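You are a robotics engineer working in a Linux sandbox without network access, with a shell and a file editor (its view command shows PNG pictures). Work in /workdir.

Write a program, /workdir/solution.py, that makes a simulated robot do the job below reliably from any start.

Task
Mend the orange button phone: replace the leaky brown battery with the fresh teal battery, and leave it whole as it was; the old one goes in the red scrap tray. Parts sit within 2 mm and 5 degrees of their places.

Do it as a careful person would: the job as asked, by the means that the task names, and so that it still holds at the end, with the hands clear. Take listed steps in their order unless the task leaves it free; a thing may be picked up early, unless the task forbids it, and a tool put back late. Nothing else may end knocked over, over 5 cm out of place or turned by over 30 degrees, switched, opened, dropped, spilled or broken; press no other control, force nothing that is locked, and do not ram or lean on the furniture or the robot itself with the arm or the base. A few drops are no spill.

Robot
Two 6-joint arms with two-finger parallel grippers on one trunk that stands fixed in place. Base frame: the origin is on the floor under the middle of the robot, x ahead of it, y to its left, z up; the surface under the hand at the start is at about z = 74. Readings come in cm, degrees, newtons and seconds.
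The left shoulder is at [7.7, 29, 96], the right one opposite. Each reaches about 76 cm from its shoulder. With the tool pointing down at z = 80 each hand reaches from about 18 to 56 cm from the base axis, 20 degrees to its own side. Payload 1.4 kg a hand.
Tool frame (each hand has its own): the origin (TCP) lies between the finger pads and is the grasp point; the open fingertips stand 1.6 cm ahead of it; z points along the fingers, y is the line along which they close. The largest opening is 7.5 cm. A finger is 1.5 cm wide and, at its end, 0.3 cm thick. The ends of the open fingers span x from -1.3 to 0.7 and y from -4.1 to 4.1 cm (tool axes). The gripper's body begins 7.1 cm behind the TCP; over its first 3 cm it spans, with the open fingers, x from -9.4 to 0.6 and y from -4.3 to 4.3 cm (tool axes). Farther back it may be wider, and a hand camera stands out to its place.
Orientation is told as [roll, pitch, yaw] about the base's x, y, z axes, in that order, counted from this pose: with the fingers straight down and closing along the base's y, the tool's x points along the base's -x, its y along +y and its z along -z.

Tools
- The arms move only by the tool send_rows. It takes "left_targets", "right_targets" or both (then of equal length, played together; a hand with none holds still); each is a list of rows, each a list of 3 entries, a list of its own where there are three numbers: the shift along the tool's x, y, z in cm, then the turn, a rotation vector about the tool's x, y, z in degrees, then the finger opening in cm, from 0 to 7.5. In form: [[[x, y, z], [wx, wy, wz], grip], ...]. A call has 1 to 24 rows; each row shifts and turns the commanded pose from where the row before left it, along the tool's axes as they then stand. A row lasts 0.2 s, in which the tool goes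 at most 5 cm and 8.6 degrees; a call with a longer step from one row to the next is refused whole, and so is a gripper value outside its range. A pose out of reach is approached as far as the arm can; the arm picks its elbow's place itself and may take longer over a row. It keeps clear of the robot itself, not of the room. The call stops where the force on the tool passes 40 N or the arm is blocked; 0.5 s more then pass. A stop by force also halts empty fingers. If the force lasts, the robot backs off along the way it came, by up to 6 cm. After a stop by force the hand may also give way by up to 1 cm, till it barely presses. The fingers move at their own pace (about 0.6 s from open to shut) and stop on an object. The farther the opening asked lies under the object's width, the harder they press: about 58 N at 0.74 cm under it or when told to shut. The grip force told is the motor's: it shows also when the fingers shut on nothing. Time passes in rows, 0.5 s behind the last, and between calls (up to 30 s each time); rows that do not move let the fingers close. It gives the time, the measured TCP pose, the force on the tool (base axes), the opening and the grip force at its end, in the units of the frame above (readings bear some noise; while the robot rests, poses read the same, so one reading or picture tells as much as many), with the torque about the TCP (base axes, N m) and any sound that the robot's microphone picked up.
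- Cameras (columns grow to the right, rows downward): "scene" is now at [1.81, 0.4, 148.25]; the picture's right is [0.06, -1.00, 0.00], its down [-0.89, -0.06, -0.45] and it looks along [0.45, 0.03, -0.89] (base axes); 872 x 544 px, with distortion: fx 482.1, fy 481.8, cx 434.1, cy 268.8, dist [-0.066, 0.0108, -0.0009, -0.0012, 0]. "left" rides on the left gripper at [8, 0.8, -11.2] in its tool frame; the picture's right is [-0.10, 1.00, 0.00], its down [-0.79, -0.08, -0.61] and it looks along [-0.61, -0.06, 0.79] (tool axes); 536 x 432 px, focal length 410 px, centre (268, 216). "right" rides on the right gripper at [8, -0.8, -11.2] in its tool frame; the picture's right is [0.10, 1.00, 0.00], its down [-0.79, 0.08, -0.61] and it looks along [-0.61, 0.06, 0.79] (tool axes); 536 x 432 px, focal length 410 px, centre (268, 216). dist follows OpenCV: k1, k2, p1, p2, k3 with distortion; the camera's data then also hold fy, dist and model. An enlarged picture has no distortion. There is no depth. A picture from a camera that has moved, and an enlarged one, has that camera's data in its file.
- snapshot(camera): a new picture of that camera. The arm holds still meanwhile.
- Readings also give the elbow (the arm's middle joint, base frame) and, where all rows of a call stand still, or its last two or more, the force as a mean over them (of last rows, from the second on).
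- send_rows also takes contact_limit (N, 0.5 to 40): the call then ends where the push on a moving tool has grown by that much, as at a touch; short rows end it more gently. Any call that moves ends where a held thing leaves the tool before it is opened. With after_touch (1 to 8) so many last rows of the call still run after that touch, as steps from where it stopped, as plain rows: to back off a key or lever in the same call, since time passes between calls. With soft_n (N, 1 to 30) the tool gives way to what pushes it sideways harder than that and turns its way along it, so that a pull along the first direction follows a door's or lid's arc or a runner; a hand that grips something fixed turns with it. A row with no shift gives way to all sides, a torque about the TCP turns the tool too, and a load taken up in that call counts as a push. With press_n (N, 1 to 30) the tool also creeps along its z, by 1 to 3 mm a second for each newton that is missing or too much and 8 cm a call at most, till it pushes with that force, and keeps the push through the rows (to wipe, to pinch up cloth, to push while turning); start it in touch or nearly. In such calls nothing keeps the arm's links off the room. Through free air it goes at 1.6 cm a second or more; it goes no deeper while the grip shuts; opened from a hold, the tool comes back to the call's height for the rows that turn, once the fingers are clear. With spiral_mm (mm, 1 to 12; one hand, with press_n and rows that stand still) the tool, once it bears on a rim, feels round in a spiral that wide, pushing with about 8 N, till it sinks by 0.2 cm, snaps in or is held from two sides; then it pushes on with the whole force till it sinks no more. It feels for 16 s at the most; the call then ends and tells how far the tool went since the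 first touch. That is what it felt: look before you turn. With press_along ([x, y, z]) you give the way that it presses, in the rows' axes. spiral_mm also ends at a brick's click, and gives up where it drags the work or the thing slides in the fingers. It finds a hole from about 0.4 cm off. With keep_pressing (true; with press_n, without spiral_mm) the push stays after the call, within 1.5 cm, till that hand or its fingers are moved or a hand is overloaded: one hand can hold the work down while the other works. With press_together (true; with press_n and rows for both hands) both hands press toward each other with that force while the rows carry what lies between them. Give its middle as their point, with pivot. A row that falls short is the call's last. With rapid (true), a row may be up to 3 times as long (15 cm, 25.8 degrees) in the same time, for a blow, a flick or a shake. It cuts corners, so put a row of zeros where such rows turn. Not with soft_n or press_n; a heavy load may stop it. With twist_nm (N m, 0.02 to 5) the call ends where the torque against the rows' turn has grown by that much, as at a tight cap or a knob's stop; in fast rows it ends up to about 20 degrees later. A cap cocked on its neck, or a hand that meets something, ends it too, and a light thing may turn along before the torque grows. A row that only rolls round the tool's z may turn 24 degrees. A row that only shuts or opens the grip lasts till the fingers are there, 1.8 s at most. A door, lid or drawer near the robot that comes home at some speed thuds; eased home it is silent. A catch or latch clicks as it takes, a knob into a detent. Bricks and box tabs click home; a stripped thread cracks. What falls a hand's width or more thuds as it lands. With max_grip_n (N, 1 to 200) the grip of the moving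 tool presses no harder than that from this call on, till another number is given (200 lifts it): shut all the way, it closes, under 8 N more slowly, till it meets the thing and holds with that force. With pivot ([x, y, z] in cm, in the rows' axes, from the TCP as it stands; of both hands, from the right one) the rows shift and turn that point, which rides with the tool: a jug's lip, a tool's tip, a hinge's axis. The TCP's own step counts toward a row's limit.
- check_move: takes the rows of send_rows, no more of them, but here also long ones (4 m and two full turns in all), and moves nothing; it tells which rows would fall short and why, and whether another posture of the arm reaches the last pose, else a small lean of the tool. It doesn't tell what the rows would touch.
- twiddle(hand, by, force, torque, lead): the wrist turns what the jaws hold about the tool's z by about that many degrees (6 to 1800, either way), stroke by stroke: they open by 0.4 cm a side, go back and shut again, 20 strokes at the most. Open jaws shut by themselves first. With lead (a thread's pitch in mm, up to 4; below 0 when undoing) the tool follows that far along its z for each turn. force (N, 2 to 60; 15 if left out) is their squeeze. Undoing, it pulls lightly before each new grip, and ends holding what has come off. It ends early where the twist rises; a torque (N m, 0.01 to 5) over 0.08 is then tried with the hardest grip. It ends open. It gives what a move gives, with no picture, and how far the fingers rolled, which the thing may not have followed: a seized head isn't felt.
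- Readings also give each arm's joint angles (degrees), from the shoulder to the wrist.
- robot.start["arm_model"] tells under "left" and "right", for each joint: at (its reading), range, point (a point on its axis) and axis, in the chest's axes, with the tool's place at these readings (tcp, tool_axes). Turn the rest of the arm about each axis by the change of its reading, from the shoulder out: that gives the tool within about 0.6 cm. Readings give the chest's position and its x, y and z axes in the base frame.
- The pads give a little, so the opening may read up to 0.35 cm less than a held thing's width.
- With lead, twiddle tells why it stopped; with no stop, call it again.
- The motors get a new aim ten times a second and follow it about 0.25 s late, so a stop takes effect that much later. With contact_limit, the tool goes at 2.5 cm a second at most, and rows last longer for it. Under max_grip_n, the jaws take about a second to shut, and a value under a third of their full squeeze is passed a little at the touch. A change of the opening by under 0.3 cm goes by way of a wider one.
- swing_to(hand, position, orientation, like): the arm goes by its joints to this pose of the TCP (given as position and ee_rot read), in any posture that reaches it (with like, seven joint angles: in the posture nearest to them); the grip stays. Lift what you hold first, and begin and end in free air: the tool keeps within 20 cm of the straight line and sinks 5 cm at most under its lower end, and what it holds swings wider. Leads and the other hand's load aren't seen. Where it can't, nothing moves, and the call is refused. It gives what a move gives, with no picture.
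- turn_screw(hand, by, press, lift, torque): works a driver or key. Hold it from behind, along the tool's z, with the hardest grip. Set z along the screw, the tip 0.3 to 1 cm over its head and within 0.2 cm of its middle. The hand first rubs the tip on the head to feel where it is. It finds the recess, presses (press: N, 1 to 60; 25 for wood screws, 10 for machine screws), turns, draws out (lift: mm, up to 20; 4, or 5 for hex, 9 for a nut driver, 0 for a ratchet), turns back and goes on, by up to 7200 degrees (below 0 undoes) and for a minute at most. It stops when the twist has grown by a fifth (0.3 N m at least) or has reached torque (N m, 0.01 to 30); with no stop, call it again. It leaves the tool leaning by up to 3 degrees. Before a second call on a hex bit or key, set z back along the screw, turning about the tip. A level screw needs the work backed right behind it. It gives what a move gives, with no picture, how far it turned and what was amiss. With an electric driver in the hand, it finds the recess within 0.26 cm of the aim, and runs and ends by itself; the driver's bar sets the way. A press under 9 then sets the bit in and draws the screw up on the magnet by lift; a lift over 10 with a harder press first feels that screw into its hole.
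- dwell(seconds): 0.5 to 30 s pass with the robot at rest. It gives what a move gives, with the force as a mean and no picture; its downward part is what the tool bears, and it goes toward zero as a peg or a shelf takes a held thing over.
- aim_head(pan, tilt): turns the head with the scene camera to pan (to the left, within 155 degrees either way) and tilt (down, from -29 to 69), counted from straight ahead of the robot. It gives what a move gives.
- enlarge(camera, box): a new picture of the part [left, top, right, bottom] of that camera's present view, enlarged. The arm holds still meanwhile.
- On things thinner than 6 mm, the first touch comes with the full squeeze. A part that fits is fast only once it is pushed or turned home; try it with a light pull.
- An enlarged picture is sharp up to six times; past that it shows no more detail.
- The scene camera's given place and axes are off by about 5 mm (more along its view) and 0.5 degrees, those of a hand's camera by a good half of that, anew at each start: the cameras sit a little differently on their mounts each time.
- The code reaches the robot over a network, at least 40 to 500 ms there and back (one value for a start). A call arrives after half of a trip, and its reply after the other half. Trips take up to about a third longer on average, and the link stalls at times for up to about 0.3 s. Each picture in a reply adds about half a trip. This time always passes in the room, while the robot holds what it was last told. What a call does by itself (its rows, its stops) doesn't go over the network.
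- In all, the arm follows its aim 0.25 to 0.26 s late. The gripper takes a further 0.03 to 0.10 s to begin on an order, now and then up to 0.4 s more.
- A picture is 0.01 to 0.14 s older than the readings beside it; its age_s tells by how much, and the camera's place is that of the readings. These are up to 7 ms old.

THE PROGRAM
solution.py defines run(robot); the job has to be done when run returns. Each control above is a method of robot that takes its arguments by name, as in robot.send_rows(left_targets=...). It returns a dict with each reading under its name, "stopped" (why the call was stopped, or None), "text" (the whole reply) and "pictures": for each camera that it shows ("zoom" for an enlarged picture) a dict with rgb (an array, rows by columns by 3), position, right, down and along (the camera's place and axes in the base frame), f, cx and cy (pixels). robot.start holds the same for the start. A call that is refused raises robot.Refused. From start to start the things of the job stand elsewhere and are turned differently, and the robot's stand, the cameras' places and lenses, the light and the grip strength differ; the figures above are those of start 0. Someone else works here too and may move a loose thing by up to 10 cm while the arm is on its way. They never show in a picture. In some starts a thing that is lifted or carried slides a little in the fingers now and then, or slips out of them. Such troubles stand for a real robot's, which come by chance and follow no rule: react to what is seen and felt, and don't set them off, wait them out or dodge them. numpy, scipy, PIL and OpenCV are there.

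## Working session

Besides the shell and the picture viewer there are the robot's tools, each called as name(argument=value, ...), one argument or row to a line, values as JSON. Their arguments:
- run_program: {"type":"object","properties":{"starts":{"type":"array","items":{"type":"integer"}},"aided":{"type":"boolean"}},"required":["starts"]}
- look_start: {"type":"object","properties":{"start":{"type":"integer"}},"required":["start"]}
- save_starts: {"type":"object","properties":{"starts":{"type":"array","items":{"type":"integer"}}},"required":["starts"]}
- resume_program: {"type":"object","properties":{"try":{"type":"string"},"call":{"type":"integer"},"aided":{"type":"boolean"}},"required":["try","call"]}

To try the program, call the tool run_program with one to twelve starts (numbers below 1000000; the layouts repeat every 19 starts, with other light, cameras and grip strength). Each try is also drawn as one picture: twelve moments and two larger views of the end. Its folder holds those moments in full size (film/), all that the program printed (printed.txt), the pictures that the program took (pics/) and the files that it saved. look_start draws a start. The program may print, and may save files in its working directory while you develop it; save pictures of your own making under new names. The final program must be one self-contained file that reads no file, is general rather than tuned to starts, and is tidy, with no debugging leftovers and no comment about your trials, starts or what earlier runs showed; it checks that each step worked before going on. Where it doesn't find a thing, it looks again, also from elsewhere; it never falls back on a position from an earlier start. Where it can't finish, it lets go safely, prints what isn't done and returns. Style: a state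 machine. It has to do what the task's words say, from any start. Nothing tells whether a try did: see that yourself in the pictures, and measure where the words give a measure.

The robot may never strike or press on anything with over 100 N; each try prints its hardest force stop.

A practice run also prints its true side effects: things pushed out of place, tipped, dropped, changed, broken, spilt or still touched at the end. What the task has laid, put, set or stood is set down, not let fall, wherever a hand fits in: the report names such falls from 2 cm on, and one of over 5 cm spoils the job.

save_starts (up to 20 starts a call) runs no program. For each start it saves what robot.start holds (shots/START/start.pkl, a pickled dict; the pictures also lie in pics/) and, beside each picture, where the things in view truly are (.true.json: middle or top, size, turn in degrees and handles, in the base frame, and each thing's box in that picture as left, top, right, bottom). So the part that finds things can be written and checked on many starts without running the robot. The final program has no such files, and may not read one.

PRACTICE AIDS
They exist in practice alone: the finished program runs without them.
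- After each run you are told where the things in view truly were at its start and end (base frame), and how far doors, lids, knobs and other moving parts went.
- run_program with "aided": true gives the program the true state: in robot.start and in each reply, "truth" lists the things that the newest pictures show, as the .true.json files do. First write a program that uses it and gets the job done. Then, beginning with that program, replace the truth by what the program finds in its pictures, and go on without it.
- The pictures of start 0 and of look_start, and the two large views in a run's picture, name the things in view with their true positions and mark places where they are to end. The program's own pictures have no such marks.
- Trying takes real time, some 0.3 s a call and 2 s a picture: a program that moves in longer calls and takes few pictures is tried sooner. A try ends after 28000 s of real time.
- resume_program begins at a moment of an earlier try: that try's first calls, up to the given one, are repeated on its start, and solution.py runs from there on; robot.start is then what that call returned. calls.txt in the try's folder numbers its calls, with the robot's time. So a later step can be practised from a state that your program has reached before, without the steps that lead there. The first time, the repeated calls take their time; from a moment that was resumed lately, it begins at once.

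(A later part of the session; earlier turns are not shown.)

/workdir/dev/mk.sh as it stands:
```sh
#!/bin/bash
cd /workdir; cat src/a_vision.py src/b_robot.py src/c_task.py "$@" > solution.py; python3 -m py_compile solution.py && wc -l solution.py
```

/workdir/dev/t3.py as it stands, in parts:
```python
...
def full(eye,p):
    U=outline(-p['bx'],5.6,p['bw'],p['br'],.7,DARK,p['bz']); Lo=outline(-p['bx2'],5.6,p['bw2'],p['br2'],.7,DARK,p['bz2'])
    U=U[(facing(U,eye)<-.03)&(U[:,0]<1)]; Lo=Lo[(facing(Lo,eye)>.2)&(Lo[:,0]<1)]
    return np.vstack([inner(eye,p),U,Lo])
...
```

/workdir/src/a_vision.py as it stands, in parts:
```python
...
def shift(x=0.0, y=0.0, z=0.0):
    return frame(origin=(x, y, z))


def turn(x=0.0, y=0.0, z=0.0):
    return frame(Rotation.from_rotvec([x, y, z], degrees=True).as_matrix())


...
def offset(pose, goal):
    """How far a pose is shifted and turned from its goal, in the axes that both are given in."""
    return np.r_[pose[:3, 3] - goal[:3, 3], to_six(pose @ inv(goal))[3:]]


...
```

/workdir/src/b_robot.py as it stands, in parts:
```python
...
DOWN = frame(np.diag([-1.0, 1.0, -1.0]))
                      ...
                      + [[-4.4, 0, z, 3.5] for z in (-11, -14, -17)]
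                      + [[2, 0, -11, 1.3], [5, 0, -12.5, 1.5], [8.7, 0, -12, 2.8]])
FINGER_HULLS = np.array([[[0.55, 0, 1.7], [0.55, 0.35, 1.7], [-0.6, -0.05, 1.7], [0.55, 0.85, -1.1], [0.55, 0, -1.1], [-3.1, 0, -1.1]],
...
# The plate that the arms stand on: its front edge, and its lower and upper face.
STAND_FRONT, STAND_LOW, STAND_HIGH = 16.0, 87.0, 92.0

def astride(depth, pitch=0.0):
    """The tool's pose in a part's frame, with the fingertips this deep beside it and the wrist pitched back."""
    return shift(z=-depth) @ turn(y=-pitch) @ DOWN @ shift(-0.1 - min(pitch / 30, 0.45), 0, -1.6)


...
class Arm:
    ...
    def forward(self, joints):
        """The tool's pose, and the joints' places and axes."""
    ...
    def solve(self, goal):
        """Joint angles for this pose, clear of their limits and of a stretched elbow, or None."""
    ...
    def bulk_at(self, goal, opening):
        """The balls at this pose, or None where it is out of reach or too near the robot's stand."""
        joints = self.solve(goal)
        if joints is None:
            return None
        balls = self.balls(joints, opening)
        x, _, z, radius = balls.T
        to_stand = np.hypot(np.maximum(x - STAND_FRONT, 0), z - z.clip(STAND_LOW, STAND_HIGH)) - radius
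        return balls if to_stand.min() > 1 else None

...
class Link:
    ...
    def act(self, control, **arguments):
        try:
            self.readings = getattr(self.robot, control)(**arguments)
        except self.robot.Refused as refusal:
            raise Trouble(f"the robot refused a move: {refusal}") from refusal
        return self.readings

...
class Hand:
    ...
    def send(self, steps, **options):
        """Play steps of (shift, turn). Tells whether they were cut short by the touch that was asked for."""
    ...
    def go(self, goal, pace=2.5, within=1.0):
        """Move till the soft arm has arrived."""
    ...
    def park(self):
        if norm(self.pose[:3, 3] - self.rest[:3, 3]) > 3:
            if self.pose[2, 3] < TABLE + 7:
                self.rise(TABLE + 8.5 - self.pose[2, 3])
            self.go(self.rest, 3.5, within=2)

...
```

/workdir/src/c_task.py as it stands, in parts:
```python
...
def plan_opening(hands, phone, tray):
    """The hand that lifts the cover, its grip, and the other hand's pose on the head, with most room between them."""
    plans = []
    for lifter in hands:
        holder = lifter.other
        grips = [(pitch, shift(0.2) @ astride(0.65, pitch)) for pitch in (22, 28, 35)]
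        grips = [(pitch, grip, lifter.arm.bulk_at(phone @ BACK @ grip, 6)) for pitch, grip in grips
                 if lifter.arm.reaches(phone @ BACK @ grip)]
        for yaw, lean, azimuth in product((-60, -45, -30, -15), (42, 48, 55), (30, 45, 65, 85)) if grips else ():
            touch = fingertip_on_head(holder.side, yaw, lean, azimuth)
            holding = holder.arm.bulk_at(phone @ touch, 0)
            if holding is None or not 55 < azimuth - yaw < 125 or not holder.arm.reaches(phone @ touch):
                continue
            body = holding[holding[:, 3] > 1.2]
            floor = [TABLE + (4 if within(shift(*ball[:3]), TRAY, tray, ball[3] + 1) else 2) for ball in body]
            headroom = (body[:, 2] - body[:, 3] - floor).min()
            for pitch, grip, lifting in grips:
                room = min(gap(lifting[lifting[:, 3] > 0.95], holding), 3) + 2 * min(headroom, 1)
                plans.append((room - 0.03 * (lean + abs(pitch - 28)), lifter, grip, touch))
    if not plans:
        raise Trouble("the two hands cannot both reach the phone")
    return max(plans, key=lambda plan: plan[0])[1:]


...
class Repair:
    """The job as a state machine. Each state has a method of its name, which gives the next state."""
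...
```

```bash
cd /workdir; cat runs/017_start8/printed.txt
```

```text
-20 0 0 72 body limit 26.1 cam [ 17.525 -20.     85.6  ]
-20 0 0 74 body limit 24.6 cam [ 15.9625 -20.      87.6   ]
-20 0 0 75.5 free
-20 0 0 77 free
-20 0 0 78.5 free
-20 0 0 80 free
-20 0 0 81.5 free
-20 0 0 83 free
-20 0 15 72 body limit 28.9 cam [ 17.5452655  -20.          83.02721602]
-20 0 15 74 body limit 28.9 cam [ 17.5452655  -20.          85.02721602]
-20 0 15 75.5 body limit 28.3 cam [ 16.9202655  -20.          86.52721602]
-20 0 15 77 body limit 21.8 cam [ 10.3577655  -20.          88.02721602]
-20 0 15 78.5 body limit 20.2 cam [  8.7952655  -20.          89.52721602]
-20 0 15 80 free
-20 0 15 81.5 free
-20 0 15 83 free
-20 0 30 72 body limit 31.1 cam [ 17.26689296 -20.          79.70294549]
-20 0 30 74 body limit 31.1 cam [ 17.26689296 -20.          81.70294549]
-20 0 30 75.5 body limit 31.1 cam [ 17.26689296 -20.          83.20294549]
-20 0 30 77 body limit 31.1 cam [ 17.26689296 -20.          84.70294549]
-20 0 30 78.5 body limit 31.1 cam [ 17.26689296 -20.          86.20294549]
-20 0 30 80 body limit 24.6 cam [ 10.70439296 -20.          87.70294549]
-20 0 30 81.5 body limit 23.6 cam [  9.76689296 -20.          89.20294549]
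-20 0 30 83 body limit 20.5 cam [  6.64189296 -20.          90.70294549]
-20 0 45 72 body limit 28.9 cam [ 13.55792751 -20.          75.85373196]
-20 0 45 74 body limit 32.1 cam [ 16.68292751 -20.          77.85373196]
-20 0 45 75.5 body limit 32.7 cam [ 17.30792751 -20.          79.35373196]
-20 0 45 77 body limit 32.7 cam [ 17.30792751 -20.          80.85373196]
-20 0 45 78.5 body limit 32.7 cam [ 17.30792751 -20.          82.35373196]
-20 0 45 80 body limit 32.7 cam [ 17.30792751 -20.          83.85373196]
-20 0 45 81.5 body limit 32.7 cam [ 17.30792751 -20.          85.35373196]
-20 0 45 83 body limit 32.7 cam [ 17.30792751 -20.          86.85373196]
-20 30 30 72 body limit 28.9 cam [ 16.93602725 -26.92905352  79.70294549]
-20 30 30 74 body limit 29.2 cam [ 17.24852725 -26.92905352  81.70294549]
-20 30 30 75.5 body limit 29.2 cam [ 17.24852725 -26.92905352  83.20294549]
-20 30 30 77 body limit 29.2 cam [ 17.24852725 -26.92905352  84.70294549]
-20 30 30 78.5 body limit 29.2 cam [ 17.24852725 -26.92905352  86.20294549]
-20 30 30 80 body limit 23.3 cam [ 11.31102725 -26.92905352  87.70294549]
-20 30 30 81.5 body limit 23.3 cam [ 11.31102725 -26.92905352  89.20294549]
-20 30 30 83 body limit 22.7 cam [ 10.68602725 -26.92905352  90.70294549]
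-20 -38 28 72 body limit 28.9 cam [ 18.23565508 -11.63880239  80.18189403]
-20 -38 28 74 body limit 28.9 cam [ 18.23565508 -11.63880239  82.18189403]
-20 -38 28 75.5 body limit 28.9 cam [ 18.23565508 -11.63880239  83.68189403]
-20 -38 28 77 body limit 28.9 cam [ 18.23565508 -11.63880239  85.18189403]
-20 -38 28 78.5 body limit 28.3 cam [ 17.61065508 -11.63880239  86.68189403]
-20 -38 28 80 body limit 22.4 cam [ 11.67315508 -11.63880239  88.18189403]
-20 -38 28 81.5 body limit 21.4 cam [ 10.73565508 -11.63880239  89.68189403]
-20 -38 28 83 body limit 20.2 cam [  9.48565508 -11.63880239  91.18189403]
-8 25 30 72 row 1
-8 25 30 74 row 1
-8 25 30 75.5 row 1
-8 25 30 77 row 1
-8 25 30 78.5 row 1
-8 25 30 80 row 1
-8 25 30 81.5 row 1
-8 25 30 83 row 1
-30 0 30 72 body limit 31.1 cam [ 17.26689296 -30.          79.70294549]
-30 0 30 74 body limit 31.1 cam [ 17.26689296 -30.          81.70294549]
-30 0 30 75.5 body limit 31.1 cam [ 17.26689296 -30.          83.20294549]
-30 0 30 77 body limit 31.1 cam [ 17.26689296 -30.          84.70294549]
-30 0 30 78.5 body limit 31.1 cam [ 17.26689296 -30.          86.20294549]
-30 0 30 80 body limit 25.2 cam [ 11.32939296 -30.          87.70294549]
-30 0 30 81.5 body limit 25.2 cam [ 11.32939296 -30.          89.20294549]
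-30 0 30 83 body limit 25.5 cam [ 11.64189296 -30.          90.70294549]
```

```bash
cd /workdir; python3 - <<'E'
p='src/b_robot.py'; s=open(p).read()
s=s.replace("[8.7, 0, -12, 2.8]","[8.7, 0, -12, 2.2]").replace("16.0, 87.0, 92.0","15.2, 79.0, 85.3").replace("to_stand.min() > 1 else","to_stand.min() > 0.7 else")
open(p,'w').write(s)
p='src/c_task.py'; s=open(p).read()
s=s.replace("for pitch in (22, 28, 35)]","for pitch in (16, 22, 28, 35)]")
open(p,'w').write(s)
E
python3 dev/t13.py; dev/mk.sh dev/dbg.py
```

```text
0 left 28 lean 42 az -30 yaw 49 gap 3.6 low 78.0 [('left', 0, 0), ('right', 0, -34)] 2.7
1 left 28 lean 42 az -30 yaw 49 gap 3.6 low 78.0 [('right', 0, -50), ('right', 0, -37)] 3.0
2 left 28 lean 42 az -45 yaw 34 gap 2.8 low 78.0 [('left', 25, 0), ('right', 0, -23)] 1.7
3 right 35 lean 42 az 65 yaw -18 gap 2.8 low 78.0 [('right', 25, 50), ('right', 0, 15)] 2.0
4 left 28 lean 42 az -30 yaw 49 gap 3.6 low 78.0 [('left', 12, 0), ('right', 0, -46)] 1.0
5 right 35 lean 42 az 65 yaw -18 gap 2.8 low 78.0 [('left', 12, 0), ('right', 0, 19)] 2.2
6 right 35 lean 48 az 65 yaw -18 gap 3.4 low 77.5 [('right', 0, 0), ('right', 0, 19)] 1.2
7 left 35 lean 55 az -85 yaw 11 gap 2.0 low 77.1 [('left', 25, 0), ('right', 12, -10)] 3.1
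8 left 28 lean 42 az -30 yaw 49 gap 3.6 low 78.0 [('right', 0, 0), ('right', 0, -38)] 1.9
9 left 35 lean 42 az -65 yaw 18 gap 2.8 low 78.0 [('left', 0, 0), ('right', 0, 5)] 2.6
10 right 35 lean 55 az 85 yaw -11 gap 2.0 low 77.1 [('right', 0, 0), ('right', 0, 9)] 0.8
11 left 28 lean 42 az -45 yaw 34 gap 2.8 low 78.0 [('left', 12, 0), ('right', 0, -24)] 2.9
12 right 28 lean 42 az 30 yaw -49 gap 3.6 low 78.0 [('right', 0, -25), ('right', 0, 25)] 2.2
13 right 35 lean 42 az 65 yaw -18 gap 2.8 low 78.0 [('left', 0, 0), ('left', 12, 14)] 2.3
14 right 35 lean 42 az 65 yaw -18 gap 2.8 low 78.0 [('right', 0, -25), ('right', 0, 6)] 1.5
15 left 28 lean 42 az -45 yaw 34 gap 2.8 low 78.0 [('right', 0, -50), ('right', 0, -14)] 3.3
16 left 28 lean 42 az -30 yaw 49 gap 3.6 low 78.0 [('left', 0, 0), ('right', 0, -31)] 2.3
17 left 28 lean 42 az -30 yaw 49 gap 3.6 low 78.0 [('left', 0, 0), ('right', 0, -23)] 1.4
18 left 35 lean 42 az -65 yaw 18 gap 2.8 low 78.0 [('right', 25, 0), ('right', 0, -7)] 1.5
988 solution.py
```

run_program(
  starts=[0],
  aided=true,
)

```text
start 0: the program ran to its end; ended at 78 s after 69 calls; force stops 0; side effects: none; picture: runs/018_start0/film.png
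truly, at the start (base frame, cm): orange button phone middle [37.4, -5.7, 75.3], turned -124.0 degrees; fresh teal battery middle [38.5, -13.6, 75.6], turned -122.0 degrees; orange battery cover middle [35.9, -4.7, 75.7], turned -124.0 degrees; scrap top [33.9, 23.1, 74.4], turned -90.0 degrees; red scrap tray middle [33.9, 23.1, 75.5], turned -90.0 degrees; blue repair pad middle [39.2, -6.7, 74.6], turned -122.0 degrees; battery leaflet middle [71.4, -16.7, 87.3], turned -77.0 degrees
truly, at the end (base frame, cm): orange button phone middle [32.5, -18.6, 75.3], turned -103.0 degrees; fresh teal battery middle [36.1, -26.3, 75.3], turned -114.0 degrees; orange battery cover middle [31.9, -21.2, 76.1], turned -126.0 degrees; leaky brown battery middle [31.0, -18.3, 75.6], turned -103.0 degrees; scrap top [33.9, 23.1, 74.4], turned -90.0 degrees; blue repair pad middle [37.2, -17.2, 74.6], turned -120.0 degrees; battery leaflet middle [71.4, -16.7, 87.3], turned -77.0 degrees; red scrap tray middle [33.9, 23.1, 75.5], turned -90.0 degrees
 2.0] w 4.74  
        TRUE orange button phone [32.2, -18.9, 75.3] -15.0 0 [74.6, 76.1]
        TRUE fresh teal battery [36.1, -26.2, 75.3] -24.0 14 [74.5, 76.0]
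        TRUE orange battery cover [31.7, -21.2, 76.4] -35.0 3 [75.8, 77.0]
        TRUE leaky brown battery [30.7, -18.5, 75.6] -15.0 0 [75.3, 75.8]
        TRUE blue repair pad [37.2, -17.1, 74.6] -30.0 0 [74.0, 75.3]
        TRUE fresh teal battery [36.1, -26.3, 75.3] -24.0 14 [74.5, 76.0]
        TRUE blue repair pad [37.2, -17.2, 74.6] -30.0 0 [74.0, 75.3]
    #24 follow cover q0.52 [ 31.1  -22.5   77.61  -0.21   0.02 -34.8 ] look<put_aside<run
free 0.318656377666818
      L t74 move<set_down<put_aside n11 by [1.82 0.01 3.56 0.   0.   0.  ] -> [31.23, -22.48, 78.57] [0.1, -27.4, -34.4] F [0.7, -0.5, 0.4] w 4.74 stopped in row 3 (left hand): the force on the tool changed  
        TRUE orange button phone [32.2, -19.0, 75.3] -15.0 0 [74.6, 76.1]
        TRUE orange battery cover [31.7, -21.3, 76.4] -35.0 3 [75.8, 77.1]
        TRUE leaky brown battery [30.7, -18.6, 75.6] -15.0 0 [75.3, 75.8]
      L t75 jaws<release<set_down n3 by [0. 0. 0. 0. 0. 0.] -> [31.24, -22.53, 78.66] [-0.1, -27.5, -34.2] F [-0.6, 2.4, 0.2] w 5.55  
        TRUE orange button phone [32.5, -18.6, 75.3] -13.0 0 [74.6, 76.1]
        TRUE orange battery cover [31.9, -21.2, 76.1] -36.0 15 [74.9, 77.3]
        TRUE leaky brown battery [31.0, -18.3, 75.6] -13.0 0 [75.3, 75.8]
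      L t76 move<go<rise n5 by [-2.31 -0.01 -4.44  0.   -0.    0.  ] -> [31.24, -22.53, 78.66] [-0.1, -27.5, -34.2] F [-0.8, 2.0, -0.3] w 5.55  ['left hand out of reach, approached as far as the arm can: row 1 (row 1: the arm would meet the other']
      L t77 move<go<rise n5 by [-2.31 -0.01 -4.44  0.   -0.    0.  ] -> [31.23, -22.53, 78.66] [-0.1, -27.5, -34.2] F [-1.0, 2.0, -0.9] w 5.55  ['left hand out of reach, approached as far as the arm can: row 1 (row 1: the arm would meet the other']
      L t77 move<go<rise n6 by [-2.32 -0.   -4.43  0.   -0.    0.  ] -> [31.23, -22.54, 78.66] [-0.1, -27.5, -34.2] F [-1.0, 2.9, 1.2] w 5.55  ['left hand out of reach, approached as far as the arm can: row 1 (row 1: the arm would meet the other']
      L t78 move<go<rise n6 by [-2.31  0.01 -4.43  0.   -0.    0.  ] -> [31.23, -22.54, 78.66] [-0.1, -27.5, -34.2] F [-1.0, 1.1, 1.2] w 5.55  ['left hand out of reach, approached as far as the arm can: row 1 (row 1: the arm would meet the other']
  trouble: the left arm did not get to its goal
RECOVER
GIVE_UP
pictures 24
```

```bash
cd /workdir; cut -c1-210 runs/018_start0/printed.txt | head -150
```

```text
        TRUE orange button phone [37.4, -5.7, 75.3] -34.0 0 [74.6, 76.1]
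        TRUE fresh teal battery [38.5, -13.6, 75.6] -32.0 0 [75.3, 75.8]
        TRUE orange battery cover [35.9, -4.7, 75.7] -34.0 0 [75.3, 76.1]
        TRUE red scrap tray [33.9, 23.1, 75.5] 0.0 0 [74.0, 77.0]
        TRUE blue repair pad [39.2, -6.7, 74.6] -32.0 0 [74.0, 75.3]
PREPARE
      R t2 move<go<park n5 by [  2.23 -14.9    3.2    0.2    0.     0.  ] -> [27.18, -31.03, 96.1] [-0.1, 0.2, -0.1] F [0.9, -0.1, 0.3] w 7.49  
      R t3 jaws<calibrate<prepare n2 by [0. 0. 0. 0. 0. 0.] -> [27.17, -31.04, 96.1] [-0.2, 0.2, -0.1] F [0.5, -0.7, 0.5] w 7.49  
      L t5 move<go<park n6 by [ 3.52 17.58  0.32 -0.3  -0.   -0.2 ] -> [26.93, 30.95, 95.92] [0.1, 0.3, -0.2] F [-0.9, -0.3, -1.3] w 7.53  
      L t6 jaws<calibrate<prepare n2 by [0. 0. 0. 0. 0. 0.] -> [26.9, 30.95, 95.89] [0.1, 0.3, -0.2] F [0.8, -0.4, 0.2] w 7.53  
SURVEY
    #3 spot scrap tray [(0.83, array([35. , 22.5,  0. ]))]
    #4 spot closed phone [(0.86, array([ 37.5 ,  -6.75, -35.  ])), (0.68, array([ 66.5,  -9.5, -25. ]))]
    #5 recognise closed phone q0.99 [ 37.86  -6.7   76.03  -0.7   -0.55 -34.52] find<locate<survey
LIFT_COVER
      R t19 move<go<hover n10 by [-15.13  10.75  16.02 -39.52  14.29 -10.22] -> [39.26, -14.32, 82.3] [40.6, 9.6, 14.0] F [-3.4, -0.3, 0.5] w 4.99  
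    #6 follow closed phone q0.98 [ 37.46  -5.4   76.55  -0.47   3.85 -35.04] seek<hover<lift_cover
    #6 spot closed phone [(0.78, array([ 37.25,  -5.  , -40.  ]))]
    #6 recognise closed phone q0.98 [ 37.45  -5.44  76.59  -0.61   3.91 -35.01] seek<hover<lift_cover
      R t24 jaws<lift_cover<run n3 by [0. 0. 0. 0. 0. 0.] -> [39.24, -14.25, 82.19] [40.8, 9.6, 14.2] F [-0.7, -0.1, 0.0] w 0.02  
      L t28 move<go<hover n17 by [-14.64 -31.82  18.97   8.42 -27.47  33.73] -> [36.27, -5.29, 82.48] [-0.4, -28.1, -33.9] F [-0.4, -0.6, 0.1] w 7.53  
    #7 follow closed phone q1.00 [ 37.52  -6.59  76.84  -1.2   -1.74 -32.52] seek<hover<straddle
    #7 spot closed phone [(0.82, array([ 38.75,  -7.5 , -35.  ]))]
    #7 recognise closed phone q1.00 [ 37.52  -6.59  76.84  -1.2   -1.73 -32.52] seek<hover<straddle
      L t31 move<align<straddle n6 by [ 1.89 -0.37  3.05 -0.49 -1.89 -1.51] -> [36.01, -5.98, 79.08] [-0.5, -30.6, -32.8] F [1.6, -2.2, -0.1] w 5.79  
    #8 follow closed phone q0.98 [ 37.33  -6.61  76.87  -1.33  -2.   -32.42] track<align<straddle
   ERR [ 0.5  -0.21  0.14  0.25 -0.33 -0.63] align<straddle<lift_cover
      L t32 move<align<straddle n1 by [ 0.51  0.2  -0.11 -0.08  0.33 -0.67] -> [35.52, -5.51, 78.48] [-0.5, -29.8, -32.2] F [2.2, -2.0, -1.3] w 5.79  
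    #9 follow closed phone q0.96 [ 37.31  -6.62  76.89  -1.32  -2.04 -32.48] track<align<straddle
   ERR [-0.17 -0.04 -0.44  0.26  0.49  0.04] align<straddle<lift_cover
      L t32 move<align<straddle n1 by [-0.36  0.04 -0.31  0.25 -0.49 -0.08] -> [35.57, -5.47, 78.7] [-0.6, -30.1, -32.1] F [0.4, 0.0, -1.3] w 5.79  
    #10 follow closed phone q0.97 [ 37.35  -6.57  76.89  -1.31  -2.01 -32.43] track<align<straddle
   ERR [-0.15 -0.05 -0.23  0.17  0.17  0.04] align<straddle<lift_cover
      L t34 move<align<straddle n2 by [ 0.27  0.04  0.84  0.17 -0.17 -0.04] -> [35.87, -5.68, 78.62] [-1.2, -30.8, -31.7] F [-1.0, 0.3, 0.6] w 5.79  
    #11 follow closed phone q0.96 [ 37.43  -6.45  76.81  -1.34  -1.87 -32.23] track<align<straddle
   ERR [ 0.21 -0.2   0.85 -0.28 -0.66 -0.05] align<straddle<lift_cover
      L t35 move<align<straddle n2 by [ 0.59  0.2   0.65 -0.27  0.66  0.08] -> [35.8, -5.44, 77.62] [-1.0, -30.5, -31.8] F [1.3, -1.2, 0.5] w 5.79  
    #12 follow closed phone q0.95 [ 37.39  -6.49  76.84  -1.36  -1.94 -32.29] track<align<straddle
   ERR [-0.01  0.03 -0.17 -0.11 -0.29  0.  ] align<straddle<lift_cover
      L t36 move<align<straddle n1 by [-0.09 -0.03 -0.14 -0.09  0.29  0.05] -> [35.72, -5.22, 77.51] [-0.7, -29.9, -31.9] F [-1.4, 1.3, -0.1] w 5.79  
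    #13 follow closed phone q0.95 [ 37.45  -6.43  76.81  -1.26  -1.9  -32.23] track<align<straddle
   ERR [-0.22  0.09 -0.24  0.07  0.24 -0.  ] align<straddle<lift_cover
      L t37 move<align<straddle n1 by [-0.31 -0.09 -0.11  0.06 -0.24 -0.04] -> [35.92, -5.51, 77.87] [-0.8, -30.1, -31.9] F [-1.0, 0.7, 0.0] w 5.79  
    #14 follow closed phone q0.96 [ 37.42  -6.46  76.83  -1.29  -1.92 -32.29] track<align<straddle
   ERR [ 0.13 -0.01  0.09  0.    0.07  0.  ] align<straddle<lift_cover
      L t38 move<align<straddle n1 by [ 0.15  0.01  0.02  0.   -0.07  0.  ] -> [35.89, -5.54, 77.86] [-0.8, -30.1, -31.9] F [-0.2, 0.4, 0.4] w 5.79  
    #15 follow closed phone q0.95 [ 37.39  -6.49  76.82  -1.29  -1.91 -32.29] track<align<straddle
   ERR [ 0.13 -0.01  0.09  0.01  0.06  0.01] align<straddle<lift_cover
      L t38 move<align<straddle n1 by [ 0.16  0.01  0.02  0.01 -0.06  0.  ] -> [35.83, -5.46, 77.68] [-0.8, -30.2, -31.9] F [-0.2, 0.3, 0.0] w 5.79  
    #16 follow closed phone q0.94 [ 37.42  -6.51  76.86  -1.25  -1.91 -32.29] track<align<straddle
   ERR [-0.01  0.03 -0.13 -0.03 -0.05  0.01] align<straddle<lift_cover
      L t39 move<align<straddle n1 by [-0.06 -0.03 -0.11 -0.02  0.05  0.02] -> [35.8, -5.45, 77.68] [-0.8, -30.2, -31.9] F [-0.5, 0.1, -0.4] w 5.79  
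    #17 follow closed phone q0.95 [ 37.4   -6.53  76.87  -1.31  -1.97 -32.3 ] track<align<straddle
   ERR [-0.03  0.04 -0.14  0.01  0.03  0.01] align<straddle<lift_cover
      L t40 move<align<straddle n1 by [-0.09 -0.04 -0.1   0.01 -0.03  0.01] -> [35.73, -5.42, 77.65] [-0.8, -30.0, -32.0] F [-1.0, 0.7, 0.4] w 5.79  
    #18 follow closed phone q0.95 [ 37.36  -6.54  76.85  -1.31  -1.9  -32.39] track<align<straddle
   ERR [-0.08  0.06 -0.14  0.03  0.16  0.01] align<straddle<lift_cover
      L t41 move<align<straddle n1 by [-0.14 -0.06 -0.09  0.03 -0.16 -0.01] -> [35.73, -5.57, 77.81] [-0.7, -30.0, -32.1] F [1.0, -0.4, -0.3] w 5.79  
    #19 follow closed phone q0.95 [ 37.31  -6.62  76.87  -1.28  -1.95 -32.45] track<align<straddle
   ERR [ 0.01  0.03 -0.01  0.07  0.2   0.01] align<straddle<lift_cover
      L t44 jaws<clasp<lift_cover n6 by [0. 0. 0. 0. 0. 0.] -> [35.69, -5.49, 77.8] [-0.7, -29.8, -32.0] F [0.3, 0.1, -0.2] w 4.72  
        TRUE orange button phone [37.5, -5.6, 75.3] -34.0 0 [74.6, 76.1]
        TRUE orange battery cover [36.0, -4.6, 75.7] -34.0 0 [75.3, 76.1]
    #20 follow cover q0.79 [ 35.81  -5.57  76.8   -1.26  -2.06 -32.38] look<clasp<lift_cover
      R t46 move<go<lift_cover n7 by [-2.85  2.14  5.46 -1.87  2.75  2.7 ] -> [40.44, -8.88, 79.32] [42.4, 13.4, 14.2] F [-2.7, -0.7, 0.1] w 0.02  
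      R t47 move<align<lift_cover n2 by [-0.07 -0.63  1.19 -0.27 -0.09  0.17] -> [40.29, -8.43, 78.11] [42.8, 13.1, 13.9] F [-0.1, -0.2, 0.4] w 0.02  
    #21 follow closed phone q0.92 [ 37.63  -5.56  76.59  -0.7    3.67 -35.14] track<align<lift_cover
   ERR [-0.19  0.27  0.02  0.54  0.13 -0.03] align<lift_cover<run
      R t50 press<lift_cover<run n12 by [0. 0. 0. 0. 0. 0.] -> [40.31, -8.23, 77.75] [45.3, 14.1, 13.0] F [-1.9, -3.4, 7.3] w 0.02  
        TRUE orange button phone [37.4, -5.6, 75.3] -34.0 0 [74.6, 76.1]
        TRUE orange battery cover [35.9, -4.6, 75.7] -34.0 0 [75.3, 76.1]
      L t53 move<lift_cover<run n10 by [-1.39 -0.03 -2.43 -0.    0.   -0.  ] -> [35.66, -5.35, 80.36] [-0.6, -29.8, -32.0] F [0.8, 0.5, -1.6] w 4.72  ['heard: pop']
        TRUE orange button phone [37.3, -5.4, 75.3] -34.0 0 [74.6, 76.1]
        TRUE orange battery cover [35.9, -4.5, 78.2] -34.0 0 [77.8, 78.6]
      R t54 move<go<rise n5 by [ 1.29  3.59 -3.23 -0.    0.    0.  ] -> [39.52, -7.82, 78.9] [43.8, 14.1, 13.6] F [1.1, 0.0, -1.8] w 0.02  
      R t56 move<go<rise n4 by [ 0.34  2.88 -2.44 -4.35  0.21  1.05] -> [40.16, -8.38, 80.18] [44.2, 13.2, 13.9] F [0.3, -1.3, -4.2] w 0.02  
        TRUE orange battery cover [36.5, -5.1, 79.0] -34.0 1 [78.5, 79.4]
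      R t57 move<go<rise n3 by [ 0.46  2.4  -0.99 -4.02  0.62  1.9 ] -> [40.51, -8.27, 81.47] [44.5, 14.0, 12.7] F [3.8, -2.9, -7.6] w 0.02  
        TRUE orange battery cover [36.9, -5.1, 79.5] -33.0 11 [78.4, 80.6]
      R t58 move<go<rise n2 by [ 0.53  1.42 -0.07 -3.42  0.9   0.52] -> [40.26, -7.74, 82.63] [47.3, 14.7, 12.9] F [3.0, -2.6, -5.6] w 0.02  
        TRUE orange battery cover [37.1, -4.9, 79.3] -33.0 33 [76.9, 81.8]
      R t60 move<go<park n9 by [ 17.47 -14.87 -18.4   45.18 -19.05   6.04] -> [26.77, -29.9, 97.91] [6.3, 3.9, -1.9] F [2.0, -0.3, 0.9] w 0.02  
        TRUE orange battery cover [36.5, -6.3, 79.7] -37.0 51 [76.4, 83.0]
      R t61 move<go<park n2 by [-0.35 -1.25  1.8   6.36 -3.79 -2.11] -> [26.78, -31.17, 96.11] [0.3, 0.6, -0.1] F [0.5, 0.7, 0.4] w 0.02  
        TRUE orange battery cover [36.5, -6.2, 79.7] -37.0 51 [76.4, 83.0]
        TRUE leaky brown battery [36.1, -4.6, 75.6] -34.0 0 [75.3, 75.8]
    #22 follow cover q0.15 [ 36.26  -6.61  81.15  -3.01  -3.77 -33.62] look<track<lift_cover
    #22 follow open phone q0.89 [ 37.36  -6.16  76.76  -1.31  -1.92 -32.41] track<lift_cover<run
PUT_ASIDE
      L t64 move<go<carry n6 by [ 1.65  0.1   2.62  0.    0.   -0.  ] -> [36.94, -7.04, 80.14] [-2.6, -34.7, -31.2] F [-0.5, 0.0, 5.9] w 4.75  
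        TRUE orange battery cover [37.3, -6.5, 78.1] -35.0 30 [75.8, 80.4]
      L t65 move<go<carry n3 by [ 1.5  -0.06  0.41  0.15  2.43  0.73] -> [36.85, -7.31, 79.64] [-2.8, -35.0, -31.6] F [0.1, 1.2, 7.3] w 4.75  
        TRUE orange battery cover [37.4, -6.6, 77.8] -35.0 24 [75.8, 79.8]
        TRUE leaky brown battery [36.1, -4.5, 75.6] -34.0 0 [75.3, 75.8]
      L t66 move<go<carry n3 by [ 1.28  0.19 -0.06 -0.27  2.72  0.38] -> [36.27, -6.53, 79.07] [-2.0, -32.7, -32.2] F [0.4, -0.5, 6.1] w 4.75  
        TRUE orange button phone [36.5, -4.5, 75.3] -34.0 0 [74.6, 76.1]
        TRUE orange battery cover [36.7, -5.8, 77.3] -35.0 17 [75.8, 78.8]
        TRUE leaky brown battery [35.2, -3.6, 75.6] -34.0 0 [75.3, 75.8]
      L t70 move<go<carry n12 by [ -3.98 -15.92   2.72  -0.88   5.23   1.88] -> [31.19, -19.71, 78.05] [4.6, -23.6, -35.5] F [0.5, 5.0, 8.2] w 4.75  
        TRUE orange button phone [32.3, -16.0, 75.3] -17.0 0 [74.6, 76.1]
        TRUE fresh teal battery [36.0, -23.5, 75.3] -25.0 14 [74.5, 76.0]
        TRUE orange battery cover [31.9, -18.3, 76.2] -35.0 7 [75.5, 77.0]
        TRUE leaky brown battery [30.8, -15.5, 75.6] -17.0 0 [75.3, 75.8]
        TRUE blue repair pad [37.3, -14.4, 74.6] -31.0 0 [74.0, 75.3]
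      L t71 move<go<carry n2 by [-1.98 -2.09 -0.24  4.13 -3.86 -1.08] -> [31.04, -22.0, 78.36] [-0.3, -25.7, -34.2] F [0.3, 1.6, 7.2] w 4.74  
        TRUE orange button phone [32.1, -18.5, 75.3] -16.0 0 [74.6, 76.1]
        TRUE fresh teal battery [36.0, -25.9, 75.3] -24.0 14 [74.5, 76.0]
        TRUE orange battery cover [31.7, -20.7, 76.4] -35.0 2 [75.9, 76.9]
        TRUE leaky brown battery [30.7, -18.0, 75.6] -16.0 0 [75.3, 75.8]
        TRUE blue repair pad [37.1, -16.8, 74.6] -30.0 0 [74.0, 75.3]
      L t72 move<go<carry n1 by [-0.76 -0.16 -0.31 -0.2  -1.8   0.25] -> [31.05, -22.09, 78.43] [-0.1, -26.4, -34.3] F [2.0, -2.0, 6.9] w 4.74  
        TRUE orange battery cover [31.7, -20.8, 76.4] -35.0 3 [75.8, 77.0]
        TRUE leaky brown battery [30.7, -18.1, 75.6] -16.0 0 [75.3, 75.8]
      L t72 move<go<carry n1 by [-0.68 -0.09 -0.27 -0.04 -1.1   0.16] -> [31.06, -22.43, 78.48] [-0.2, -27.0, -34.4] F [2.4, 0.4, 2.0] w 4.74  
        TRUE orange button phone [32.2, -18.9, 75.3] -15.0 0 [74.6, 76.1]
        TRUE fresh teal battery [36.1, -26.2, 75.3] -24.0 14 [74.5, 76.0]
        TRUE orange battery cover [31.7, -21.2, 76.4] -35.0 3 [75.8, 77.0]
        TRUE leaky brown battery [30.7, -18.5, 75.6] -15.0 0 [75.3, 75.8]
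        TRUE blue repair pad [37.2, -17.1, 74.6] -30.0 0 [74.0, 75.3]
        TRUE fresh teal battery [36.1, -26.3, 75.3] -24.0 14 [74.5, 76.0]
        TRUE blue repair pad [37.2, -17.2, 74.6] -30.0 0 [74.0, 75.3]
    #24 follow cover q0.52 [ 31.1  -22.5   77.61  -0.21   0.02 -34.8 ] look<put_aside<run
free 0.318656377666818
      L t74 move<set_down<put_aside n11 by [1.82 0.01 3.56 0.   0.   0.  ] -> [31.23, -22.48, 78.57] [0.1, -27.4, -34.4] F [0.7, -0.5, 0.4] w 4.74 stopped in row 3 (left hand): the force on the tool changed  
        TRUE orange button phone [32.2, -19.0, 75.3] -15.0 0 [74.6, 76.1]
        TRUE orange battery cover [31.7, -21.3, 76.4] -35.0 3 [75.8, 77.1]
        TRUE leaky brown battery [30.7, -18.6, 75.6] -15.0 0 [75.3, 75.8]
      L t75 jaws<release<set_down n3 by [0. 0. 0. 0. 0. 0.] -> [31.24, -22.53, 78.66] [-0.1, -27.5, -34.2] F [-0.6, 2.4, 0.2] w 5.55  
        TRUE orange button phone [32.5, -18.6, 75.3] -13.0 0 [74.6, 76.1]
        TRUE orange battery cover [31.9, -21.2, 76.1] -36.0 15 [74.9, 77.3]
        TRUE leaky brown battery [31.0, -18.3, 75.6] -13.0 0 [75.3, 75.8]
      L t76 move<go<rise n5 by [-2.31 -0.01 -4.44  0.   -0.    0.  ] -> [31.24, -22.53, 78.66] [-0.1, -27.5, -34.2] F [-0.8, 2.0, -0.3] w 5.55  ['left hand out of reach, approached as far as the arm can: row 1 
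      L t77 move<go<rise n5 by [-2.31 -0.01 -4.44  0.   -0.    0.  ] -> [31.23, -22.53, 78.66] [-0.1, -27.5, -34.2] F [-1.0, 2.0, -0.9] w 5.55  ['left hand out of reach, approached as far as the arm can: row 1 
      L t77 move<go<rise n6 by [-2.32 -0.   -4.43  0.   -0.    0.  ] -> [31.23, -22.54, 78.66] [-0.1, -27.5, -34.2] F [-1.0, 2.9, 1.2] w 5.55  ['left hand out of reach, approached as far as the arm can: row 1 (
      L t78 move<go<rise n6 by [-2.31  0.01 -4.43  0.   -0.    0.  ] -> [31.23, -22.54, 78.66] [-0.1, -27.5, -34.2] F [-1.0, 1.1, 1.2] w 5.55  ['left hand out of reach, approached as far as the arm can: row 1 (
  trouble: the left arm did not get to its goal
RECOVER
GIVE_UP
pictures 24
```

View /workdir/runs/018_start0/film.png

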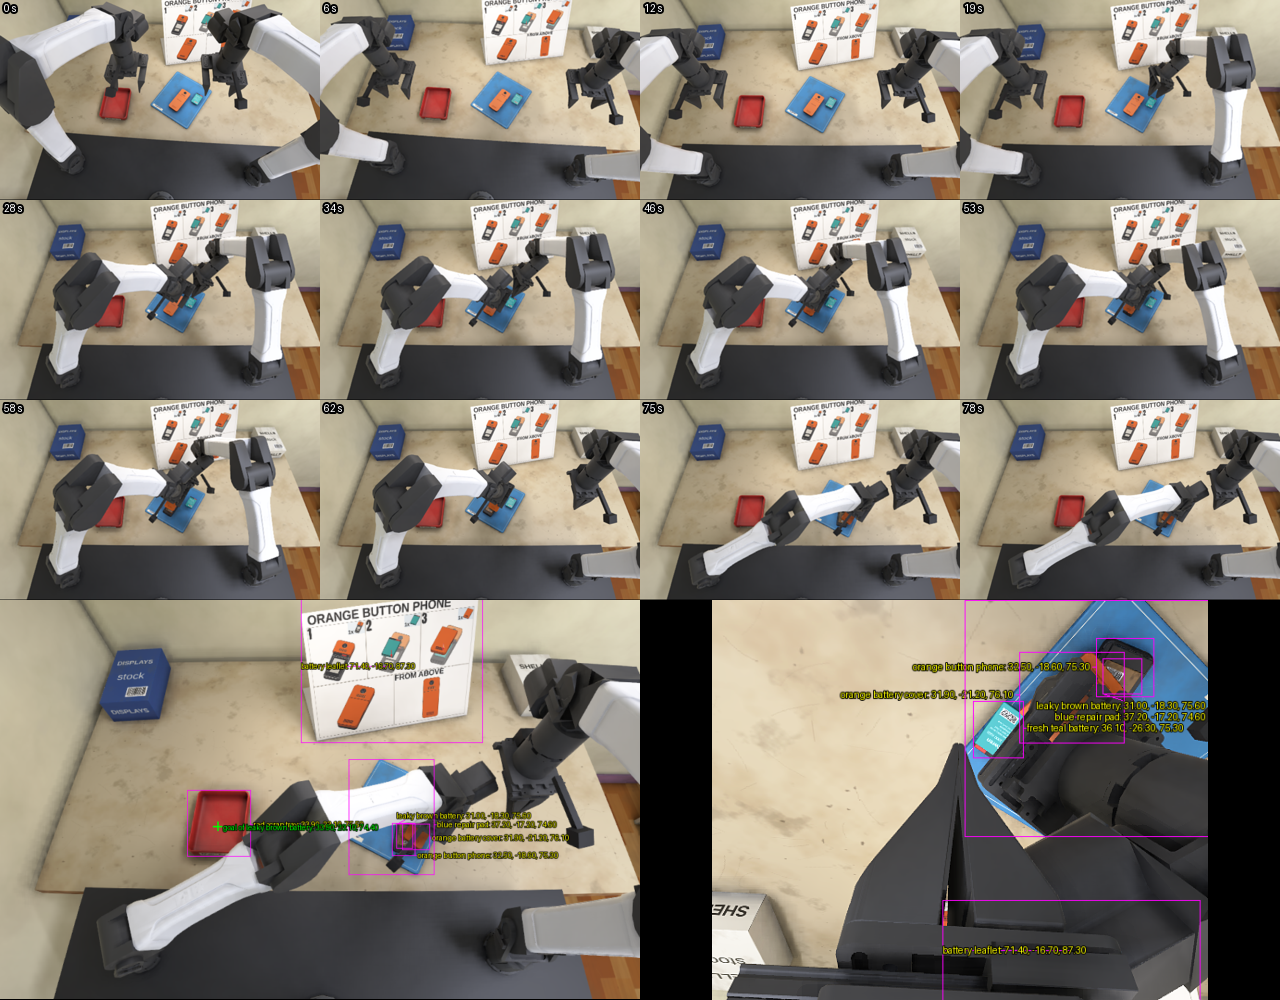

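```bash
cd /workdir; cat > dev/e17.py <<'E'

def run(robot):
    import pickle
    J=Repair(robot); rng=np.random.default_rng(1); out=[]
    for H in J.hands: H.park()
    for H in J.hands:
        for P in (shift(38,8*H.side,84)@turn(z=-20*H.side)@DOWN, shift(44,-3*H.side,84)@turn(z=-30*H.side)@astride(0,20)):
            H.go(P); rec=[]; sgn=np.ones(6)
            for i in range(45):
                q=np.array(H.link.readings[f"{H.name}_joint angles"])[H.arm.moving]
                pose,pts,ax=H.arm.forward(q); Jm=np.c_[np.radians(np.cross(ax,pose[:3,3]-pts)),ax].T
                if i==0: tot=np.zeros(6)
                sgn=np.where(abs(tot)>1.8,-np.sign(tot),np.where(rng.random(6)<.15,-sgn,sgn))
                dc=sgn*rng.uniform(0,.7,6); tot+=dc; w=Jm@dc; R=H.pose[:3,:3]; before=H.pose
                H.send([np.r_[R.T@w[:3],R.T@w[3:]]])
                mid=H.pose; q2=np.array(H.link.readings[f"{H.name}_joint angles"])[H.arm.moving]
                if i%5==4: H.link.act('dwell',seconds=1.0)
                rec.append((dc,np.linalg.solve(Jm,offset(mid,before)),np.linalg.solve(Jm,offset(H.pose,mid)),q,q2,Jm))
            out.append((H.name,rec))
        H.park()
    pickle.dump(out,open('db.pkl','wb'))
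E
dev/mk.sh dev/e17.py
```

```text
954 solution.py
```

run_program(
  starts=[0,5,23,47],
  aided=true,
)

```text
start 0: the program ran to its end; ended at 216 s after 224 calls; force stops 0; side effects: none; picture: runs/019_start0/film.png
truly, at the start (base frame, cm): orange button phone middle [37.4, -5.7, 75.3], turned -124.0 degrees; fresh teal battery middle [38.5, -13.6, 75.6], turned -122.0 degrees; orange battery cover middle [35.9, -4.7, 75.7], turned -124.0 degrees; scrap top [33.9, 23.1, 74.4], turned -90.0 degrees; red scrap tray middle [33.9, 23.1, 75.5], turned -90.0 degrees; blue repair pad middle [39.2, -6.7, 74.6], turned -122.0 degrees; battery leaflet middle [71.4, -16.7, 87.3], turned -77.0 degrees
truly, at the end (base frame, cm): orange button phone middle [37.4, -5.7, 75.3], turned -124.0 degrees; fresh teal battery middle [38.5, -13.6, 75.6], turned -122.0 degrees; orange battery cover middle [35.9, -4.7, 75.7], turned -124.0 degrees; scrap top [33.9, 23.1, 74.4], turned -90.0 degrees; red scrap tray middle [33.9, 23.1, 75.5], turned -90.0 degrees; blue repair pad middle [39.2, -6.7, 74.6], turned -122.0 degrees

start 5: the program ran to its end; ended at 223 s after 224 calls; force stops 0; side effects: none; picture: runs/019_start5/film.png
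truly, at the start (base frame, cm): orange button phone middle [42.8, -4.7, 75.3], turned -71.0 degrees; fresh teal battery middle [47.5, -12.9, 75.6], turned -59.0 degrees; orange battery cover middle [41.1, -5.3, 75.7], turned -71.0 degrees; blue repair pad middle [41.7, -9.1, 74.6], turned -59.0 degrees; red scrap tray middle [48.6, 25.4, 75.5], turned -63.0 degrees
truly, at the end (base frame, cm): orange button phone middle [42.8, -4.7, 75.3], turned -71.0 degrees; fresh teal battery middle [47.5, -12.9, 75.6], turned -59.0 degrees; orange battery cover middle [41.1, -5.3, 75.7], turned -71.0 degrees; scrap top [48.6, 25.4, 74.4], turned -63.0 degrees; red scrap tray middle [48.6, 25.4, 75.5], turned -63.0 degrees; blue repair pad middle [41.7, -9.1, 74.6], turned -59.0 degrees

start 23: the program ran to its end; ended at 215 s after 224 calls; force stops 0; side effects: none; picture: runs/019_start23/film.png
truly, at the start (base frame, cm): orange button phone middle [38.1, -7.1, 75.3], turned -136.0 degrees; fresh teal battery middle [38.9, -19.4, 75.6], turned -118.0 degrees; orange battery cover middle [36.8, -5.9, 75.7], turned -136.0 degrees; scrap top [45.0, 19.9, 74.4], turned -127.0 degrees; red scrap tray middle [45.0, 19.9, 75.5], turned -127.0 degrees; blue repair pad middle [39.1, -12.5, 74.6], turned -118.0 degrees; battery leaflet middle [69.5, -14.0, 87.3], turned -92.0 degrees
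truly, at the end (base frame, cm): orange button phone middle [38.1, -7.1, 75.3], turned -136.0 degrees; fresh teal battery middle [38.9, -19.4, 75.6], turned -118.0 degrees; orange battery cover middle [36.8, -5.9, 75.7], turned -136.0 degrees; scrap top [45.0, 19.9, 74.4], turned -127.0 degrees; red scrap tray middle [45.0, 19.9, 75.5], turned -127.0 degrees; blue repair pad middle [39.1, -12.5, 74.6], turned -118.0 degrees

start 47: the program ran to its end; ended at 252 s after 224 calls; force stops 0; side effects: none; picture: runs/019_start47/film.png
truly, at the start (base frame, cm): orange button phone middle [38.0, -1.7, 75.3], turned -85.0 degrees; fresh teal battery middle [45.1, -8.6, 75.6], turned -75.0 degrees; orange battery cover middle [36.2, -1.9, 75.7], turned -85.0 degrees; scrap top [25.4, 19.5, 74.4], turned -71.0 degrees; blue repair pad middle [40.6, -3.4, 74.6], turned -75.0 degrees; red scrap tray middle [25.4, 19.5, 75.5], turned -71.0 degrees; battery leaflet middle [68.6, -6.1, 87.3], turned -84.0 degrees
truly, at the end (base frame, cm): orange button phone middle [38.0, -1.7, 75.3], turned -85.0 degrees; fresh teal battery middle [45.1, -8.6, 75.6], turned -75.0 degrees; orange battery cover middle [36.2, -1.9, 75.7], turned -85.0 degrees; scrap top [25.4, 19.5, 74.4], turned -71.0 degrees; red scrap tray middle [25.4, 19.5, 75.5], turned -71.0 degrees; blue repair pad middle [40.6, -3.4, 74.6], turned -75.0 degrees
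```

```bash
cd /workdir; cat > dev/t14.py <<'E'
import pickle,numpy as np,cv2
np.set_printoptions(precision=2,suppress=True,linewidth=170)
rows=[]
for s in (0,5,23,47):
    for name,rec in pickle.load(open(f'runs/019_start{s}/db.pkl','rb')):
        dc=np.array([r[0] for r in rec]); dq=np.array([r[1] for r in rec]); cr=np.array([r[2] for r in rec])
        c=np.cumsum(dc,0); q=np.cumsum(dq+cr,0)-cr; best=[]
        for j in range(6):
            res=[]
            for d in np.arange(0,1.5,.02):
                y=0; Y=[]
                for x in c[:,j]: y=np.clip(y,x-d,x+d); Y.append(y)
                res.append((np.std((np.array(Y)-q[:,j])[6:]),d))
            best.append(min(res))
        print(s,name,'d',np.array(best)[:,1],'rms',np.array(best)[:,0],'creep',abs(cr[4::5]).mean(0))
        if len(rows)<6 and s in(0,23,47) and (len(rows)%2==0)==(name=='right'):
            ims=[]
            for j in range(6):
                im=np.full((260,260,3),255,'u1'); p=np.c_[130+c[:,j]*45,130-q[:,j]*45].astype('i4'); cv2.polylines(im,[p],False,(200,120,0),1)
                for a in p: cv2.circle(im,a.tolist(),2,(0,0,200),-1)
                cv2.rectangle(im,(0,0),(259,259),0); ims.append(im)
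            rows.append(np.hstack(ims))
print(rec[0][5])
cv2.imwrite('v/m.png',np.vstack(rows[:4]))
E
python3 dev/t14.py
```

```text
0 right d [0.16 0.34 0.   0.2  0.18 0.18] rms [0.1  0.18 0.27 0.22 0.1  0.12] creep [0.04 0.03 0.08 0.06 0.04 0.03]
0 right d [0.08 0.5  0.08 0.1  0.18 0.16] rms [0.1  0.16 0.26 0.26 0.14 0.13] creep [0.03 0.02 0.05 0.05 0.02 0.03]
0 left d [0.18 0.36 0.1  0.16 0.16 0.14] rms [0.09 0.17 0.27 0.23 0.13 0.11] creep [0.05 0.05 0.07 0.09 0.06 0.04]
0 left d [0.16 0.36 0.28 0.1  0.24 0.1 ] rms [0.11 0.21 0.3  0.27 0.12 0.12] creep [0.03 0.04 0.08 0.09 0.01 0.03]
5 right d [0.16 0.36 0.16 0.16 0.2  0.22] rms [0.1  0.1  0.18 0.17 0.13 0.12] creep [0.03 0.03 0.05 0.04 0.03 0.04]
5 right d [0.14 0.42 0.04 0.16 0.16 0.2 ] rms [0.08 0.17 0.32 0.3  0.13 0.12] creep [0.02 0.03 0.07 0.07 0.04 0.03]
5 left d [0.16 0.34 0.14 0.12 0.22 0.16] rms [0.09 0.12 0.16 0.17 0.14 0.11] creep [0.03 0.03 0.07 0.08 0.04 0.03]
5 left d [0.16 0.36 0.1  0.14 0.24 0.18] rms [0.08 0.15 0.22 0.23 0.13 0.13] creep [0.02 0.04 0.09 0.09 0.03 0.01]
23 right d [0.2  0.34 0.14 0.2  0.22 0.22] rms [0.11 0.18 0.29 0.26 0.11 0.16] creep [0.02 0.05 0.05 0.07 0.03 0.03]
23 right d [0.14 0.34 0.06 0.12 0.26 0.2 ] rms [0.11 0.19 0.32 0.22 0.15 0.14] creep [0.04 0.04 0.08 0.07 0.04 0.04]
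23 left d [0.14 0.36 0.12 0.12 0.16 0.14] rms [0.1  0.13 0.28 0.22 0.12 0.14] creep [0.06 0.03 0.07 0.06 0.03 0.03]
23 left d [0.12 0.56 0.24 0.18 0.18 0.16] rms [0.1  0.2  0.42 0.27 0.12 0.11] creep [0.02 0.04 0.09 0.06 0.01 0.02]
47 right d [0.12 0.36 0.1  0.24 0.2  0.1 ] rms [0.11 0.14 0.21 0.18 0.13 0.13] creep [0.03 0.03 0.03 0.04 0.03 0.05]
47 right d [0.14 0.44 0.08 0.2  0.24 0.16] rms [0.09 0.15 0.27 0.21 0.12 0.13] creep [0.05 0.07 0.1  0.1  0.03 0.03]
47 left d [0.14 0.4  0.12 0.12 0.12 0.18] rms [0.12 0.14 0.23 0.22 0.11 0.12] creep [0.03 0.03 0.04 0.07 0.02 0.03]
47 left d [0.14 0.34 0.22 0.14 0.2  0.22] rms [0.08 0.2  0.29 0.23 0.15 0.11] creep [0.01 0.04 0.05 0.05 0.03 0.04]
[[-0.57 -0.14 -0.37 -0.32  0.19 -0.04]
 [-0.66  0.12  0.33  0.28  0.22 -0.07]
 [-0.   -0.84 -0.5  -0.07  0.    0.  ]
 [ 0.    0.66  0.66  0.66  0.71 -0.29]
 [ 0.    0.75  0.75  0.75 -0.62  0.17]
 [-1.    0.    0.    0.    0.33  0.94]]
```

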